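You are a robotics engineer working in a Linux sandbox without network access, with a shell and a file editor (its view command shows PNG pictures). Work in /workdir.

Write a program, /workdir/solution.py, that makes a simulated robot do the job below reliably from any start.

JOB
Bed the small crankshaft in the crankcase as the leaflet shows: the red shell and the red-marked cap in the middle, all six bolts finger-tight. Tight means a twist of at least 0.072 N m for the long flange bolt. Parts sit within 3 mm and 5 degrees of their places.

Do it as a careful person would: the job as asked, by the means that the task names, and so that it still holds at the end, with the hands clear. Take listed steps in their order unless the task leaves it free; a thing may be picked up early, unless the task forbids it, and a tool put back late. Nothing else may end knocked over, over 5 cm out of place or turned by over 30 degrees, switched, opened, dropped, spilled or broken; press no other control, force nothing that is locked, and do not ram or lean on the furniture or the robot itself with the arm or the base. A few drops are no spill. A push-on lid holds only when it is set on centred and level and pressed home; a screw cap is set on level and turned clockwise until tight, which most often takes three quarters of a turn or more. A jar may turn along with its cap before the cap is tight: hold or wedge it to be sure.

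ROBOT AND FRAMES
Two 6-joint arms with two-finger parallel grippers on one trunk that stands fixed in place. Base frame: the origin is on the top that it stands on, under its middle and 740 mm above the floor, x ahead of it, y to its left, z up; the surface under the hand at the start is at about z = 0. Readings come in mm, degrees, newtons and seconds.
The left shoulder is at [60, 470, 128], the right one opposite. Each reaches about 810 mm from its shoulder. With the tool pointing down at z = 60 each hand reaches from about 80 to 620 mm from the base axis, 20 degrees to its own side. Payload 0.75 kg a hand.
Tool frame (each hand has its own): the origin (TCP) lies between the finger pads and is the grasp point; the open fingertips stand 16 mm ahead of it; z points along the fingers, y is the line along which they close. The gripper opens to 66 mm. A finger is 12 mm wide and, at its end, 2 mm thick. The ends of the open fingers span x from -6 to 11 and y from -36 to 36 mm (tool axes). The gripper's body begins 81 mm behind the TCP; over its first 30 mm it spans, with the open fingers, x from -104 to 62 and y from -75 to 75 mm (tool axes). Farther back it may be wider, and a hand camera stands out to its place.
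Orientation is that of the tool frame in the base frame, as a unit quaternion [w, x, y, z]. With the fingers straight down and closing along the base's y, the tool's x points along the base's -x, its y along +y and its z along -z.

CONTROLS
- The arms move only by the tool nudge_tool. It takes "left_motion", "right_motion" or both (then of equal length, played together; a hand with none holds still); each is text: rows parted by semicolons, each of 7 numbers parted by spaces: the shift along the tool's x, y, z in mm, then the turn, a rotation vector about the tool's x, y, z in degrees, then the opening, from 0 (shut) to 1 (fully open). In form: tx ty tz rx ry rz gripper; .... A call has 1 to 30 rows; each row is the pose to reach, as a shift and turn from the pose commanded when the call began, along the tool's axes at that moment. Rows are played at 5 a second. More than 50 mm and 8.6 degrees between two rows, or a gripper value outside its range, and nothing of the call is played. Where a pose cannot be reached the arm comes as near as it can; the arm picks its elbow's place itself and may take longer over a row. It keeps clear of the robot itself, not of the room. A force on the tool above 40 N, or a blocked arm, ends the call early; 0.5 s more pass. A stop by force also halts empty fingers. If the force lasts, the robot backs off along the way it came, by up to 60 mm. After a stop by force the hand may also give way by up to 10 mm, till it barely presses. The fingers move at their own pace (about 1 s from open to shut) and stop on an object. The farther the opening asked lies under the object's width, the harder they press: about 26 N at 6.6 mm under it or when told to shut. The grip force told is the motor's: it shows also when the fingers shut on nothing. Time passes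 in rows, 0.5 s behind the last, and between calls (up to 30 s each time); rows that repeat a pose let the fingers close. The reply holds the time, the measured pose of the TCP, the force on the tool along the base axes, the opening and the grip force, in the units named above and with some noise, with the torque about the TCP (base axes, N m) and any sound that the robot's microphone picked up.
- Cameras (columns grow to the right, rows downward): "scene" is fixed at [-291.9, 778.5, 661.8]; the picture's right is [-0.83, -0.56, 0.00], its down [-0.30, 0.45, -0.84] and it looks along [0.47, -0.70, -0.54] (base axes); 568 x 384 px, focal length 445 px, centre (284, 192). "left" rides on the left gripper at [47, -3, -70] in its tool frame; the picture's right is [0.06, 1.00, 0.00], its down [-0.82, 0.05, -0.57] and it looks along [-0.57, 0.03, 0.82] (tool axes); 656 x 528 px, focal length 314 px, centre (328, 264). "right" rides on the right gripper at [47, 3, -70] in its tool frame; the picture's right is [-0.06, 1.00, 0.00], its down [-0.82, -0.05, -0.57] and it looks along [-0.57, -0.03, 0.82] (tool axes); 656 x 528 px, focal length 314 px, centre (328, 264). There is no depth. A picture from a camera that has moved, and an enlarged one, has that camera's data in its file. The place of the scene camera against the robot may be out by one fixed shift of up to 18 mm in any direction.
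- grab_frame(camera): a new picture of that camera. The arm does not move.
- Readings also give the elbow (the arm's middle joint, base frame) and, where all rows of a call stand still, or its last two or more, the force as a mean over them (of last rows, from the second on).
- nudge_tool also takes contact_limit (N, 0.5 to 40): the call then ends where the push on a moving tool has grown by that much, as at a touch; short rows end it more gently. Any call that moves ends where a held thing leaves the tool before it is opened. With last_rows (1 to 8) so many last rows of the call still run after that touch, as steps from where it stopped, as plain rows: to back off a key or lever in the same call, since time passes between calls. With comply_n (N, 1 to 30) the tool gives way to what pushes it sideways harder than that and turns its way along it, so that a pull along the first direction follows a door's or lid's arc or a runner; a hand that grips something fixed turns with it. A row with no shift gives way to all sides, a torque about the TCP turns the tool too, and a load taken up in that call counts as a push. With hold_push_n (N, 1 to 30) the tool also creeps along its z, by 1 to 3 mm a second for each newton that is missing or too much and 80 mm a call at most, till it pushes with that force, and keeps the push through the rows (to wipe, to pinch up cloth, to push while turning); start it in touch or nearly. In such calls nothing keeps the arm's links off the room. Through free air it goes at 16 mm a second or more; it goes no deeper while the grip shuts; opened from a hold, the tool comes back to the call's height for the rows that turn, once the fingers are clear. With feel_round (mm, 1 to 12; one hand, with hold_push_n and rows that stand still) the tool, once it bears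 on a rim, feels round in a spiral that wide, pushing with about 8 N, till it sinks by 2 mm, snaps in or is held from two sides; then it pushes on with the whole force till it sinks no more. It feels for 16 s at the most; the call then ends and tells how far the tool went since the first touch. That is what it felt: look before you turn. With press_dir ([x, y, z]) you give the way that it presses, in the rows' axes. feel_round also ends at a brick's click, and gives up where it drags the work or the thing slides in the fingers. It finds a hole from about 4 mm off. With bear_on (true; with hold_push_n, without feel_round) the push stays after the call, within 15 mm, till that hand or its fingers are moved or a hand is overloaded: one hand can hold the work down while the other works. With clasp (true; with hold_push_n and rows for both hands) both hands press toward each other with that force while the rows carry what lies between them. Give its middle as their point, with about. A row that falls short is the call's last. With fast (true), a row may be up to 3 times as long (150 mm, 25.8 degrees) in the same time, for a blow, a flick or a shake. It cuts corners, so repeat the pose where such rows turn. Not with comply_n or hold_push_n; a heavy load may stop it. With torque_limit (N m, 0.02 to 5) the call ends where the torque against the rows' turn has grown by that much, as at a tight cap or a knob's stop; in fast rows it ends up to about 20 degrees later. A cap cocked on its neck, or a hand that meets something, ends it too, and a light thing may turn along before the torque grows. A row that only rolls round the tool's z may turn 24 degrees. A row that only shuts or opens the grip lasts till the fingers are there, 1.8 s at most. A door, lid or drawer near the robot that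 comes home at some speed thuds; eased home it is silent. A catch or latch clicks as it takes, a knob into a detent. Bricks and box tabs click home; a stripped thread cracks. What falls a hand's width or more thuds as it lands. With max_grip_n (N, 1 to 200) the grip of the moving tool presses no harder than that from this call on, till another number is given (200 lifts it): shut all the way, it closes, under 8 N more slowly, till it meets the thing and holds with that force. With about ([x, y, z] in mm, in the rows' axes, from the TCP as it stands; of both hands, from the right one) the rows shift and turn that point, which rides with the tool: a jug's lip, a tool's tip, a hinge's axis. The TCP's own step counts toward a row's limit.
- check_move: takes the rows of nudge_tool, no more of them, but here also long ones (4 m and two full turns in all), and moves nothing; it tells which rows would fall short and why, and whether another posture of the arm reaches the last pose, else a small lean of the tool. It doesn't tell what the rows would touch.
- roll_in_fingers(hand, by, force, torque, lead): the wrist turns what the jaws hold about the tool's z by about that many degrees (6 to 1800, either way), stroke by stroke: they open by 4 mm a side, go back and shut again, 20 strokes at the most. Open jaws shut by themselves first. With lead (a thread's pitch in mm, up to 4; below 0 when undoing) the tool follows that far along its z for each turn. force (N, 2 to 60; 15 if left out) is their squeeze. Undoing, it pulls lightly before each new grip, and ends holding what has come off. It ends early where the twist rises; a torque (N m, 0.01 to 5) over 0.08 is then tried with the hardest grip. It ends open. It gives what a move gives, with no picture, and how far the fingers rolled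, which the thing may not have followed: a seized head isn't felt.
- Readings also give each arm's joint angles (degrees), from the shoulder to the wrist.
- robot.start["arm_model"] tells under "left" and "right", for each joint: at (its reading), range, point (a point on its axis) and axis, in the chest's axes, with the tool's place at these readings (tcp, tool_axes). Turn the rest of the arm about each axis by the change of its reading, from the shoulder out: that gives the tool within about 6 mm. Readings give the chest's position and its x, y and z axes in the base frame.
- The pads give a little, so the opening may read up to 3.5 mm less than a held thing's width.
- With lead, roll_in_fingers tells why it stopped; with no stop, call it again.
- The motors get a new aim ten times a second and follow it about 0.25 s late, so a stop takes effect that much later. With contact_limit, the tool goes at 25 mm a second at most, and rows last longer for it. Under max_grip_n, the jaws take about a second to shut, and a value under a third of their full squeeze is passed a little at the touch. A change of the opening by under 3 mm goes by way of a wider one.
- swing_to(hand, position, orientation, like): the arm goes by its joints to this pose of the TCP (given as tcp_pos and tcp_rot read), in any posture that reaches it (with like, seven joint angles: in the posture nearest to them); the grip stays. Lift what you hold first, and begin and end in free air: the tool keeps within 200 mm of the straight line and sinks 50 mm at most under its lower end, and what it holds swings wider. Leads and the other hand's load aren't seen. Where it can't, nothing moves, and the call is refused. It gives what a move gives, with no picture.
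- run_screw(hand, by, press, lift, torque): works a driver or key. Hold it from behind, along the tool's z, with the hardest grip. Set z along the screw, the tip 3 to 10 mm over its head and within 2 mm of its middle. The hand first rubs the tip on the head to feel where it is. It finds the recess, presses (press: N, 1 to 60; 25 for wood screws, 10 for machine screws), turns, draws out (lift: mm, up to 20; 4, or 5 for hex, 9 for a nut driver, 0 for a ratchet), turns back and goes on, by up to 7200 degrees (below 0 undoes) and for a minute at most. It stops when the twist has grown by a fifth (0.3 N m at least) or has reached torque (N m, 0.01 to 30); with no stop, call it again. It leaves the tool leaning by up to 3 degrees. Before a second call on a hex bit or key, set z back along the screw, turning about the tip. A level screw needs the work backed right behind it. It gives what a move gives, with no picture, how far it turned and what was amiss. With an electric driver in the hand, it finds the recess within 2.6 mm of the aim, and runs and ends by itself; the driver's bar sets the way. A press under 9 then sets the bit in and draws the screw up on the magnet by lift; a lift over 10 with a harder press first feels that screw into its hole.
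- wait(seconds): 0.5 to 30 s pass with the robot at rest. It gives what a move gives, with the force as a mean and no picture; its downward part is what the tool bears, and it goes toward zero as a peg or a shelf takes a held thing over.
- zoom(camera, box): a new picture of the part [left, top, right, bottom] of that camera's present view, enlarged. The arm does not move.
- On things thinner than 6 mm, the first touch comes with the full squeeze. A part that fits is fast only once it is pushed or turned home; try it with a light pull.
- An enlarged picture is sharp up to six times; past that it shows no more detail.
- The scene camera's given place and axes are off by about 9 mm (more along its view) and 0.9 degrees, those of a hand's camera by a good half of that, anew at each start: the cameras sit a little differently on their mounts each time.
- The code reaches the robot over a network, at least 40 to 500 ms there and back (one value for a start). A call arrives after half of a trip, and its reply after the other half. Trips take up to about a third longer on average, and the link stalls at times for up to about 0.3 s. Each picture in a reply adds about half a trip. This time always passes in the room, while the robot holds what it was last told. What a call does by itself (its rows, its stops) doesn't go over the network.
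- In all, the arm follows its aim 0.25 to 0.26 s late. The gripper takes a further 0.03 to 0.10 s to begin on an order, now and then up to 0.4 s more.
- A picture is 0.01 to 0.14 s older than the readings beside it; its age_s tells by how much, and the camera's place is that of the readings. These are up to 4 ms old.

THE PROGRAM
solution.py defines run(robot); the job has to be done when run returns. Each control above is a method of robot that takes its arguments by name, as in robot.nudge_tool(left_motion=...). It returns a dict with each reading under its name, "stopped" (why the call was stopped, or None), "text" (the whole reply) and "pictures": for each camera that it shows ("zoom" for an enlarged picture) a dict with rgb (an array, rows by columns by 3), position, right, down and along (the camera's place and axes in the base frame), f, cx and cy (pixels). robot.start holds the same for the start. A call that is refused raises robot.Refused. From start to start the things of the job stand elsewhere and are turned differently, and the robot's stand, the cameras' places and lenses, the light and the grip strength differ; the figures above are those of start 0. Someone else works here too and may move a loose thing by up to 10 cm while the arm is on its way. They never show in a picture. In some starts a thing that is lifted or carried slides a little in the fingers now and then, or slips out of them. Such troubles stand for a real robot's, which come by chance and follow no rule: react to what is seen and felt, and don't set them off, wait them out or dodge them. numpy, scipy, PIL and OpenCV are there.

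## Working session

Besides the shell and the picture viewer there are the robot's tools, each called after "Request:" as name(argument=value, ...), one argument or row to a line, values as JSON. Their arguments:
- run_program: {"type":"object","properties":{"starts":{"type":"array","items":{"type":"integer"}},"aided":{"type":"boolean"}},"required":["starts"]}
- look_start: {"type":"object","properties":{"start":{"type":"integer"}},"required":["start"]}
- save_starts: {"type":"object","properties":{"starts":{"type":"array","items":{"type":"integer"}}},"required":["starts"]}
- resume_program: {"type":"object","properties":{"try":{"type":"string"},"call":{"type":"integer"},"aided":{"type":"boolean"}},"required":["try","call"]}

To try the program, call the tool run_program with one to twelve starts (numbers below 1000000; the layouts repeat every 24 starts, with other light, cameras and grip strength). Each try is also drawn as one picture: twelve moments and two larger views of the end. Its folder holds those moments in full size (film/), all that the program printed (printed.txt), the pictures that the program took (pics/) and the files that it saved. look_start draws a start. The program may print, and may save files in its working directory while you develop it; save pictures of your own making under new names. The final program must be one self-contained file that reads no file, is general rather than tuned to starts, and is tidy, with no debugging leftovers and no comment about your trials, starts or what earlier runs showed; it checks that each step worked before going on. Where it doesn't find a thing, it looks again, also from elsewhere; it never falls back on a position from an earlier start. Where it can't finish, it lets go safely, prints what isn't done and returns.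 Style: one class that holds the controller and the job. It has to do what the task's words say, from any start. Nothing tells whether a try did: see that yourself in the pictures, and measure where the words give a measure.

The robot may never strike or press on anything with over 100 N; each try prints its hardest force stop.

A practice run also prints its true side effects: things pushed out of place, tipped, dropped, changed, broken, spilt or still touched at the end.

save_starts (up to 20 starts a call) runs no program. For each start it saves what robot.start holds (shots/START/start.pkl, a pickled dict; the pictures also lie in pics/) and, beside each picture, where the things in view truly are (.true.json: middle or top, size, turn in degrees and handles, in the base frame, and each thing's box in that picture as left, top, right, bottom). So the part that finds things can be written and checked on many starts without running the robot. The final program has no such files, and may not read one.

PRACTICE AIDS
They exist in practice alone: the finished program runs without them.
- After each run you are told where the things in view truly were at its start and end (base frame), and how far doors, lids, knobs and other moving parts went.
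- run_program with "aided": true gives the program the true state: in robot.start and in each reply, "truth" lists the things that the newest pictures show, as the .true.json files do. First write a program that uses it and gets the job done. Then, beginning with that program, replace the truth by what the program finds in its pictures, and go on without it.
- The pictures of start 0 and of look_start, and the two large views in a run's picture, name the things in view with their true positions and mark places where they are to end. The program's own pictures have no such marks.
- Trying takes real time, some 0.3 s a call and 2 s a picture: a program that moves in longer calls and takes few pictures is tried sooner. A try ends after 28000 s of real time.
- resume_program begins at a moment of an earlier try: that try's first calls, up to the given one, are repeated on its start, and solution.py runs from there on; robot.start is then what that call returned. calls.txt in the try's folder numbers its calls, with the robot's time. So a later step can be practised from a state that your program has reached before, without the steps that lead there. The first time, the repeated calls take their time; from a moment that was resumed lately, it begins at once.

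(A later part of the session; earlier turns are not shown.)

Request:
run_program(
  starts=[2,3,14],
  aided=true,
)

```text
start 2: the program ran to its end; ended at 2868 s after 1546 calls; force stops 0; side effects: none; picture: runs/030_start2/film.png
truly, at the start (base frame, mm): small crankshaft middle [237.0, 268.0, 42.0], turned -117.0 degrees; copper bearing shell middle [80.0, 209.0, 21.0], turned -119.0 degrees; narrow main cap middle [167.0, -288.0, 14.0], turned -65.0 degrees; red bearing shell middle [30.0, 118.0, 21.0], turned -119.0 degrees; wide main cap middle [200.0, -190.0, 14.0], turned -75.0 degrees; copper bearing shell middle [55.0, 164.0, 21.0], turned -119.0 degrees; narrow main cap middle [255.0, -372.0, 14.0], turned -51.0 degrees; leaflet middle [398.0, -81.0, 133.0], turned -82.0 degrees; crankshaft holder middle [233.0, 260.0, 19.0], turned -117.0 degrees; long bolt holder middle [52.0, -265.0, 15.0], turned -76.0 degrees; grey bench bin middle [590.0, 450.0, 38.0], turned -94.0 degrees
truly, at the end (base frame, mm): small crankshaft middle [160.0, -11.0, 72.0], turned -90.0 degrees; narrow main cap middle [160.0, -86.0, 86.0], turned -90.0 degrees; wide main cap middle [160.0, -21.0, 86.0], turned -90.0 degrees; narrow main cap middle [160.0, 46.0, 86.0], turned -90.0 degrees; long flange bolt middle [134.0, -20.0, 85.0], turned -107.0 degrees; long flange bolt middle [187.0, 46.0, 85.0], turned -165.0 degrees; long flange bolt middle [133.0, 46.0, 85.0], turned -103.0 degrees; long flange bolt middle [187.0, -86.0, 85.0], turned -46.0 degrees; long bolt holder middle [52.0, -263.0, 15.0], turned -75.0 degrees; crankshaft holder middle [232.0, 260.0, 19.0], turned -117.0 degrees; shell holder middle [56.0, 165.0, 12.0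], turned -119.0 degrees; leaflet middle [398.0, -81.0, 133.0], turned -82.0 degrees
148 t343  held copper shell 0.87 [1.4 0.1 -2.3 0.1 -1.0 0.1]
200 t440  held copper shell 0.83 [1.3 -0.0 -3.5 0.0 -1.5 0.0]
508 t1005  held bolt 0.85 [-0.3 1.5 -3.6 -2.4 -2.1 0.0]
591 t1151  held bolt 0.87 [0.1 0.0 -1.4 -0.3 -2.5 -0.0]
708 t1363  held bolt 0.82 [-1.0 0.1 -3.9 -0.2 -3.5 0.0]
772 t1478  held bolt 0.79 [-0.2 -0.0 -2.4 -0.6 -2.8 0.0]
real 3058 cpu 71

start 3: the program ran to its end; ended at 437 s after 194 calls; force stops 0; side effects: none; picture: runs/030_start3/film.png
truly, at the start (base frame, mm): small crankshaft middle [231.0, 415.0, 42.0], turned -65.0 degrees; copper bearing shell middle [39.0, 258.0, 21.0], turned -95.0 degrees; narrow main cap middle [207.0, -182.0, 14.0], turned -77.0 degrees; red bearing shell middle [29.0, 155.0, 21.0], turned -95.0 degrees; wide main cap middle [257.0, -88.0, 14.0], turned -109.0 degrees; copper bearing shell middle [34.0, 206.0, 21.0], turned -95.0 degrees; narrow main cap middle [202.0, -272.0, 14.0], turned -62.0 degrees; long flange bolt middle [61.0, -240.0, 29.0], turned -102.0 degrees; leaflet middle [460.0, 7.0, 133.0], turned -103.0 degrees; crankshaft holder middle [235.0, 406.0, 19.0], turned -65.0 degrees; long bolt holder middle [48.0, -190.0, 15.0], turned -102.0 degrees; shell holder middle [34.0, 206.0, 12.0], turned -95.0 degrees
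truly, at the end (base frame, mm): small crankshaft middle [231.0, 415.0, 42.0], turned -65.0 degrees; copper bearing shell middle [160.0, 14.0, 63.0], turned -90.0 degrees; narrow main cap middle [207.0, -182.0, 14.0], turned -77.0 degrees; red bearing shell middle [160.0, 80.0, 64.0], turned -90.0 degrees; wide main cap middle [257.0, -88.0, 14.0], turned -109.0 degrees; copper bearing shell middle [29.0, 235.0, 16.0], turned 170.0 degrees; narrow main cap middle [202.0, -272.0, 14.0], turned -62.0 degrees; long flange bolt middle [61.0, -240.0, 29.0], turned -102.0 degrees; shell holder middle [34.0, 205.0, 12.0], turned -95.0 degrees; long bolt holder middle [48.0, -190.0, 15.0], turned -102.0 degrees; crankshaft holder middle [235.0, 406.0, 19.0], turned -65.0 degrees
194 t436 nudge_tool >> heard: thud stopped in row 9 (left hand): the held thing left the tool; the commanded pose is now the measured one
Traceback (most recent call last):
  File "solution.py", line 1445, in run
    try: experiment(d)
         ~~~~~~~~~~^^^
  File "solution.py", line 1450, in experiment
    d.mark(step.__name__); step()
                           ~~~~^^
  File "solution.py", line 1363, in fit_shells
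    self.install("copper shell" if y else "red shell", shift(y=y))
    ~~~~~~~~~~~~^^^^^^^^^^^^^^^^^^^^^^^^^^^^^^^^^^^^^^^^^^^^^^^^^^
  File "solution.py", line 1430, in install
    self.mark('install '+a[0]); return super().install(*a)
                                       ~~~~~~~~~~~~~~~^^^^
  File "solution.py", line 1330, in install
    raise RuntimeError("dropped")
RuntimeError: dropped

real 501 cpu 51

start 14: the program ran to its end; ended at 255 s after 158 calls; force stops 0; side effects: none; picture: runs/030_start14/film.png
truly, at the start (base frame, mm): small crankshaft middle [200.0, 296.0, 42.0], turned -91.0 degrees; copper bearing shell middle [113.0, 354.0, 21.0], turned -119.0 degrees; narrow main cap middle [94.0, -141.0, 14.0], turned -97.0 degrees; wide main cap middle [218.0, -178.0, 14.0], turned -98.0 degrees; narrow main cap middle [170.0, -290.0, 14.0], turned -85.0 degrees; long flange bolt middle [-1.0, -220.0, 29.0], turned -79.0 degrees; long flange bolt middle [44.0, -211.0, 29.0], turned -79.0 degrees; long flange bolt middle [8.0, -265.0, 29.0], turned -79.0 degrees; long flange bolt middle [53.0, -256.0, 29.0], turned -79.0 degrees; long flange bolt middle [17.0, -310.0, 29.0], turned -79.0 degrees; long flange bolt middle [62.0, -301.0, 29.0], turned -79.0 degrees; grey bench bin middle [590.0, 500.0, 38.0], turned -94.0 degrees; crankshaft holder middle [200.0, 286.0, 19.0], turned -91.0 degrees; leaflet middle [417.0, -90.0, 133.0], turned -88.0 degrees; shell holder middle [88.0, 309.0, 12.0], turned -119.0 degrees
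truly, at the end (base frame, mm): small crankshaft middle [200.0, 296.0, 42.0], turned -91.0 degrees; copper bearing shell middle [114.0, 355.0, 21.0], turned -119.0 degrees; narrow main cap middle [94.0, -141.0, 14.0], turned -97.0 degrees; red bearing shell middle [160.0, 30.0, 63.0], turned -90.0 degrees; wide main cap middle [218.0, -178.0, 14.0], turned -98.0 degrees; copper bearing shell middle [89.0, 310.0, 21.0], turned -119.0 degrees; narrow main cap middle [170.0, -290.0, 14.0], turned -85.0 degrees; long flange bolt middle [-1.0, -220.0, 29.0], turned -79.0 degrees; long flange bolt middle [44.0, -211.0, 29.0], turned -79.0 degrees; long flange bolt middle [8.0, -265.0, 29.0], turned -79.0 degrees; long flange bolt middle [53.0, -256.0, 29.0], turned -79.0 degrees; long flange bolt middle [17.0, -310.0, 29.0], turned -79.0 degrees; long flange bolt middle [62.0, -301.0, 29.0], turned -79.0 degrees; shell holder middle [89.0, 310.0, 12.0], turned -119.0 degrees; crankshaft holder middle [200.0, 286.0, 19.0], turned -91.0 degrees; long bolt holder middle [30.0, -260.0, 15.0], turned -79.0 degrees
106 t222  held red shell 0.8 [1.2 0.0 -3.9 -0.1 -1.7 0.2]
158 t251 SLID shell holder [-2.7 -59.9 0.0] False
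1430, in install
    self.mark('install '+a[0]); return super().install(*a)
                                       ~~~~~~~~~~~~~~~^^^^
  File "solution.py", line 1325, in install
    if not self.take(hand, part):
           ~~~~~~~~~^^^^^^^^^^^^
  File "solution.py", line 1424, in take
    self.note('TAKE',h,t['kind'],f(t['place'][:3,3])); r=super().take(h,t); self.note('taken',t['kind'],r,self.gap(h),loud=not r); return r
                                                         ~~~~~~~~~~~~^^^^^
  File "solution.py", line 1156, in take
    raise RuntimeError(f"the {part['kind']} lies where the fingers cannot get at it")
RuntimeError: the copper shell lies where the fingers cannot get at it

real 297 cpu 48
```

```bash
cd /workdir && wc -l src/* && cat build.sh exp.py
```

```text
   67 src/dev_tail.py
   67 src/p1_geometry.py
  189 src/p2_edges.py
  172 src/p3_models.py
  168 src/p4_search.py
  103 src/p5_arm.py
  262 src/p6_control.py
  314 src/p7_handling.py
  105 src/p8_job.py
 1447 total
#!/bin/bash
cd /workdir
if [ "$1" = final ]; then cat src/p[0-9]_*.py > solution.py; else cat src/p[0-9]_*.py src/dev_tail.py exp.py > solution.py; fi
python3 -c "compile(open('solution.py').read(),'s','exec')"
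def experiment(d):
    for step in(d.prepare,d.fit_shells,d.fit_crankshaft,d.fit_caps,d.fit_bolts,d.tighten_bolts):
        d.mark(step.__name__); step()
    for h in HANDS: d.park(h)
```

```bash
cd /workdir && cat src/p1_geometry.py src/p2_edges.py
```

```text
import itertools

import cv2
import numpy as np
from scipy import ndimage
from scipy.optimize import least_squares
from scipy.spatial import ConvexHull
from scipy.spatial.transform import Rotation

X, Y, Z = np.eye(3)


# ---------------------------------------------------------------- rigid motions (mm, degrees)

def rot(vector):
    return Rotation.from_rotvec(np.radians(vector)).as_matrix()


def rotvec(matrix):
    return np.degrees(Rotation.from_matrix(matrix[:3, :3]).as_rotvec())


def pose(position=(0, 0, 0), rotation=np.eye(3)):
    out = np.eye(4)
    out[:3, :3], out[:3, 3] = rotation, position
    return out


def shift(x=0.0, y=0.0, z=0.0):
    return pose((x, y, z))


def turn(x=0.0, y=0.0, z=0.0):
    return pose(rotation=rot((x, y, z)))


def twist(six):
    return pose(six[:3], rot(six[3:]))


def untwist(matrix):
    return np.r_[matrix[:3, 3], rotvec(matrix)]


def inv(matrix):
    return pose(-matrix[:3, :3].T @ matrix[:3, 3], matrix[:3, :3].T)


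def apply(matrix, points):
    return np.asarray(points, float) @ matrix[:3, :3].T + matrix[:3, 3]


def unit(vectors):
    vectors = np.asarray(vectors, float)
    return vectors / np.maximum(np.linalg.norm(vectors, axis=-1, keepdims=True), 1e-9)


def heading(vector):
    return float(np.degrees(np.arctan2(vector[1], vector[0])))


def wrap(angle, period=360.0):
    return (angle + period / 2) % period - period / 2


def angle_between(a, b):
    return float(np.degrees(np.arccos(np.clip(unit(a) @ unit(b), -1, 1))))


# ---------------------------------------------------------------- edge models
# An edge is an array of samples: point (3), tangent (3), outward direction (3), the normal of
# a face that must look at the camera (3; zero for none) and the cue by which it shows (1).

ANY, DARK, BRIGHT, WARM = range(4)


def samples(points, tangents, outward, facing, cue):
    count = len(points)
    return np.hstack([points] + [np.broadcast_to(np.asarray(v, float), (count, 3))
                                 for v in (tangents, outward, facing)] + [np.full((count, 1), cue)])


def line(start, end, outward=(0, 0, 0), facing=(0, 0, 0), cue=ANY, step=1.5):
    start, end = np.array(start, float), np.array(end, float)
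    count = max(2, int(round(np.linalg.norm(end - start) / step)))
    along = (np.arange(count)[:, None] + 0.5) / count
    return samples(start + along * (end - start), unit(end - start), outward, facing, cue)


def arc(centre, radius, u=X, v=Y, span=(0, 360), facing=(0, 0, 0), cue=ANY, outward=None, step=1.2):
    count = max(4, int(round(np.radians(span[1] - span[0]) * radius / step)))
    angle = np.radians(span[0] + (span[1] - span[0]) * (np.arange(count)[:, None] + 0.5) / count)
    radial = np.cos(angle) * u + np.sin(angle) * v
    return samples(centre + radius * radial, np.cos(angle) * v - np.sin(angle) * u,
                   radial if outward is None else outward, facing, cue)


def solid(corners):
    """A convex body that hides what lies behind it, as the planes of its faces."""
    return np.unique(ConvexHull(np.array(corners, float)).equations.round(4), axis=0)


def box(xs, ys, zs):
    return solid(list(itertools.product(xs, ys, zs)))


def rod(start, end, radius, sides=12):
    start, end = np.array(start, float), np.array(end, float)
    u = unit(np.cross(end - start, (0.3, 0.5, 0.7)))
    v = unit(np.cross(end - start, u))
    angle = np.arange(sides)[:, None] * 2 * np.pi / sides
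    ring = radius * (np.cos(angle) * u + np.sin(angle) * v)
    return solid(np.vstack([start + ring, end + ring]))


def shape(edges, solids=(), rounds=()):
    """rounds are cylinders (start, end, radius, cue), whose outlines depend on the view."""
    return {"edges": np.vstack(edges), "solids": list(solids), "rounds": list(rounds)}


def hidden(points, eye, solids, margin=0.35):
    """Which of the points lie behind one of the solids, seen from the eye."""
    out = np.zeros(len(points), bool)
    for planes in solids:
        at_eye = planes[:, :3] @ eye + planes[:, 3] + margin
        rate = (points - eye) @ planes[:, :3].T
        rate[np.abs(rate) < 1e-9] = 1e-9
        crossing = -at_eye / rate
        enter = np.where(rate < 0, crossing, 0).max(1)
        leave = np.where(rate > 0, crossing, 1).min(1)
        out |= np.maximum(enter, 0) < np.minimum(leave, 1)
    return out


def project(picture, points):
    """Pixels of points given in the camera's frame."""
    depth = np.maximum(points[..., 2:], 1.0)
    return points[..., :2] / depth * picture["f"] + (picture["cx"], picture["cy"])


def in_frame(picture, pixels, border=3):
    rows, columns = picture["rgb"].shape[:2]
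    return ((pixels > border) & (pixels < (columns - 1 - border, rows - 1 - border))).all(-1)


def visible_edges(picture, model, place, others=(), most=10000):
    """The model's samples that show when it lies at place (camera frame) among the others."""
    eye = inv(place)[:3, 3]
    edges = [model["edges"]]
    for start, end, radius, cue in model["rounds"]:
        start, end = np.array(start, float), np.array(end, float)
        axis = unit(end - start)
        sight = eye - start - axis * ((eye - start) @ axis)
        near = radius / max(np.linalg.norm(sight), 1e-6)
        if near < 0.9:
            for side in (-1, 1):
                out = near * unit(sight) + side * np.sqrt(1 - near ** 2) * np.cross(axis, unit(sight))
                edges.append(line(start + radius * out, end + radius * out, out, cue=cue, step=1.0))
    edges = np.vstack(edges)
    edges = edges[::len(edges) // most + 1]
    seen = apply(place, edges[:, :3])
    keep = (seen[:, 2] > 20) & in_frame(picture, project(picture, seen))
    sight = unit(eye - edges[:, :3])
    keep &= (np.abs(edges[:, 9:12]).sum(1) == 0) | ((edges[:, 9:12] * sight).sum(1) > 0.1)
    keep &= np.abs((edges[:, 3:6] * sight).sum(1)) < 0.97
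    edges = edges[keep]
    edges = edges[~hidden(edges[:, :3], eye, model["solids"])]
    for other, where in others:
        edges = edges[~hidden(apply(inv(where) @ place, edges[:, :3]), inv(where)[:3, 3],
                              other["solids"], margin=other.get("margin", 0.35))]
    return edges


def edge_geometry(picture, edges, place):
    """Pixel, outward normal in the picture and camera-frame point of each sample."""
    seen = apply(place, edges[:, :3])
    pixels = project(picture, seen)
    tangent = unit(project(picture, apply(place, edges[:, :3] + 0.2 * edges[:, 3:6])) - pixels)
    normal = tangent[:, ::-1] * (1, -1)
    outward = project(picture, apply(place, edges[:, :3] + 0.2 * edges[:, 6:9])) - pixels
    return pixels, normal * np.where((normal * outward).sum(1) < 0, -1, 1)[:, None], seen


def edge_strength(picture, pixels, normals, cues, reach):
    """How strongly an edge of each sample's cue shows at -reach..reach pixels along its normal."""
    if "tone" not in picture:
        picture["tone"] = np.sqrt(cv2.GaussianBlur(picture["rgb"].astype(np.float32), (0, 0), 0.7) + 4)
    steps = np.arange(-reach - 1, reach + 2)
    profile = 0
    for aside in (-1.5, 0, 1.5):
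        grid = (pixels[:, None] + steps[:, None] * normals[:, None]
                + aside * (normals[:, ::-1] * (1, -1))[:, None]).astype(np.float32)
        profile = profile + cv2.remap(picture["tone"], grid, None, cv2.INTER_LINEAR,
                                      borderMode=cv2.BORDER_REPLICATE) / 3
    slope = profile[:, 2:] - profile[:, :-2]
    light = slope.mean(2)
    by_cue = np.stack([np.sqrt((slope ** 2).mean(2)), light, -light, slope[..., 2] - slope[..., 0]])
    return np.maximum(by_cue[cues.astype(int), np.arange(len(cues))], 0)


def match_edges(picture, edges, place, reach):
    """For each sample the offset (pixels) of the likeliest edge nearby and its weight."""
    pixels, normals, seen = edge_geometry(picture, edges, place)
    strength = edge_strength(picture, pixels, normals, edges[:, 12], int(np.ceil(reach)) + 1)
    before, middle, after = strength[:, :-2], strength[:, 1:-1], strength[:, 2:]
    offsets = np.arange(middle.shape[1]) - middle.shape[1] // 2
    offsets = offsets + np.clip(0.5 * (before - after) / np.minimum(before - 2 * middle + after, -1e-6), -0.5, 0.5)
    worth = np.where((middle >= before) & (middle > after) & (middle > 0.22), middle / (middle + 1.0), 0)
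    best = (worth * np.exp(-0.7 * (offsets / reach) ** 2)).argmax(1)
    rows = np.arange(len(edges))
    return offsets[rows, best], worth[rows, best], normals, seen


def edge_jacobian(picture, edges, place, normals, seen):
    """Pixels moved along each normal for a twist of the model in its own frame."""
    along = np.c_[normals, -(normals * seen[:, :2]).sum(1) / seen[:, 2]] * picture["f"] / seen[:, 2:]
    along = along @ place[:3, :3]
    return np.hstack([along, np.radians(np.cross(edges[:, :3], along))])


def fit_model(pictures, model, guess, spread, reach=2.5, others=(), prior=None):
    """Draws a model onto its edges in pictures that share one camera frame.

    spread is how far (mm, degrees, in the model's frame) the pose may lie from the prior,
    reach how far (mm) edges are looked for at first. Gives the pose, the share of the samples
    that found their edge, their number and the pose's information matrix."""
    place = guess.copy()
    prior = guess if prior is None else prior
    stiff = np.diag(1 / np.array(spread, float) ** 2)
    share, count, information = 0.0, 0, stiff
    for stage in np.geomspace(reach, min(reach, 0.5), 4):
        shown = [(p, visible_edges(p, model, place, others)) for p in pictures]
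        shown = [(p, edges) for p, edges in shown if len(edges)]
        count = sum(len(edges) for _, edges in shown)
        if count < 12:
            return place, 0.0, count, stiff
        for _ in range(3):
            rows = []
            for picture, edges in shown:
                scale = picture["f"] / np.median(apply(place, edges[:, :3])[:, 2])
                pixels = max(stage * scale, 2.0)
                offset, worth, normals, seen = match_edges(picture, edges, place, pixels)
                rows.append(np.c_[edge_jacobian(picture, edges, place, normals, seen), offset, worth,
                                  np.full((len(edges), 3), (pixels, np.hypot(0.25 * scale, 0.7), 0.3 * scale + 0.4))])
            rows = np.vstack(rows)
            jacobian, (offset, worth, pixels, noise, tolerance) = rows[:, :6], rows[:, 6:].T
            step = np.zeros(6)
            for _ in range(4):
                miss = offset - jacobian @ step
                weight = worth / (1 + (miss / (0.4 * pixels)) ** 2) ** 2 / noise ** 2
                information = jacobian.T @ (jacobian * weight[:, None]) + stiff
                step = np.linalg.solve(information, jacobian.T @ (weight * offset)
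                                       - stiff @ untwist(inv(prior) @ place))
            place = place @ twist(step)
            share = float(np.mean((worth > 0) & (np.abs(offset - jacobian @ step) < tolerance)))
    return place, share, count, information
```

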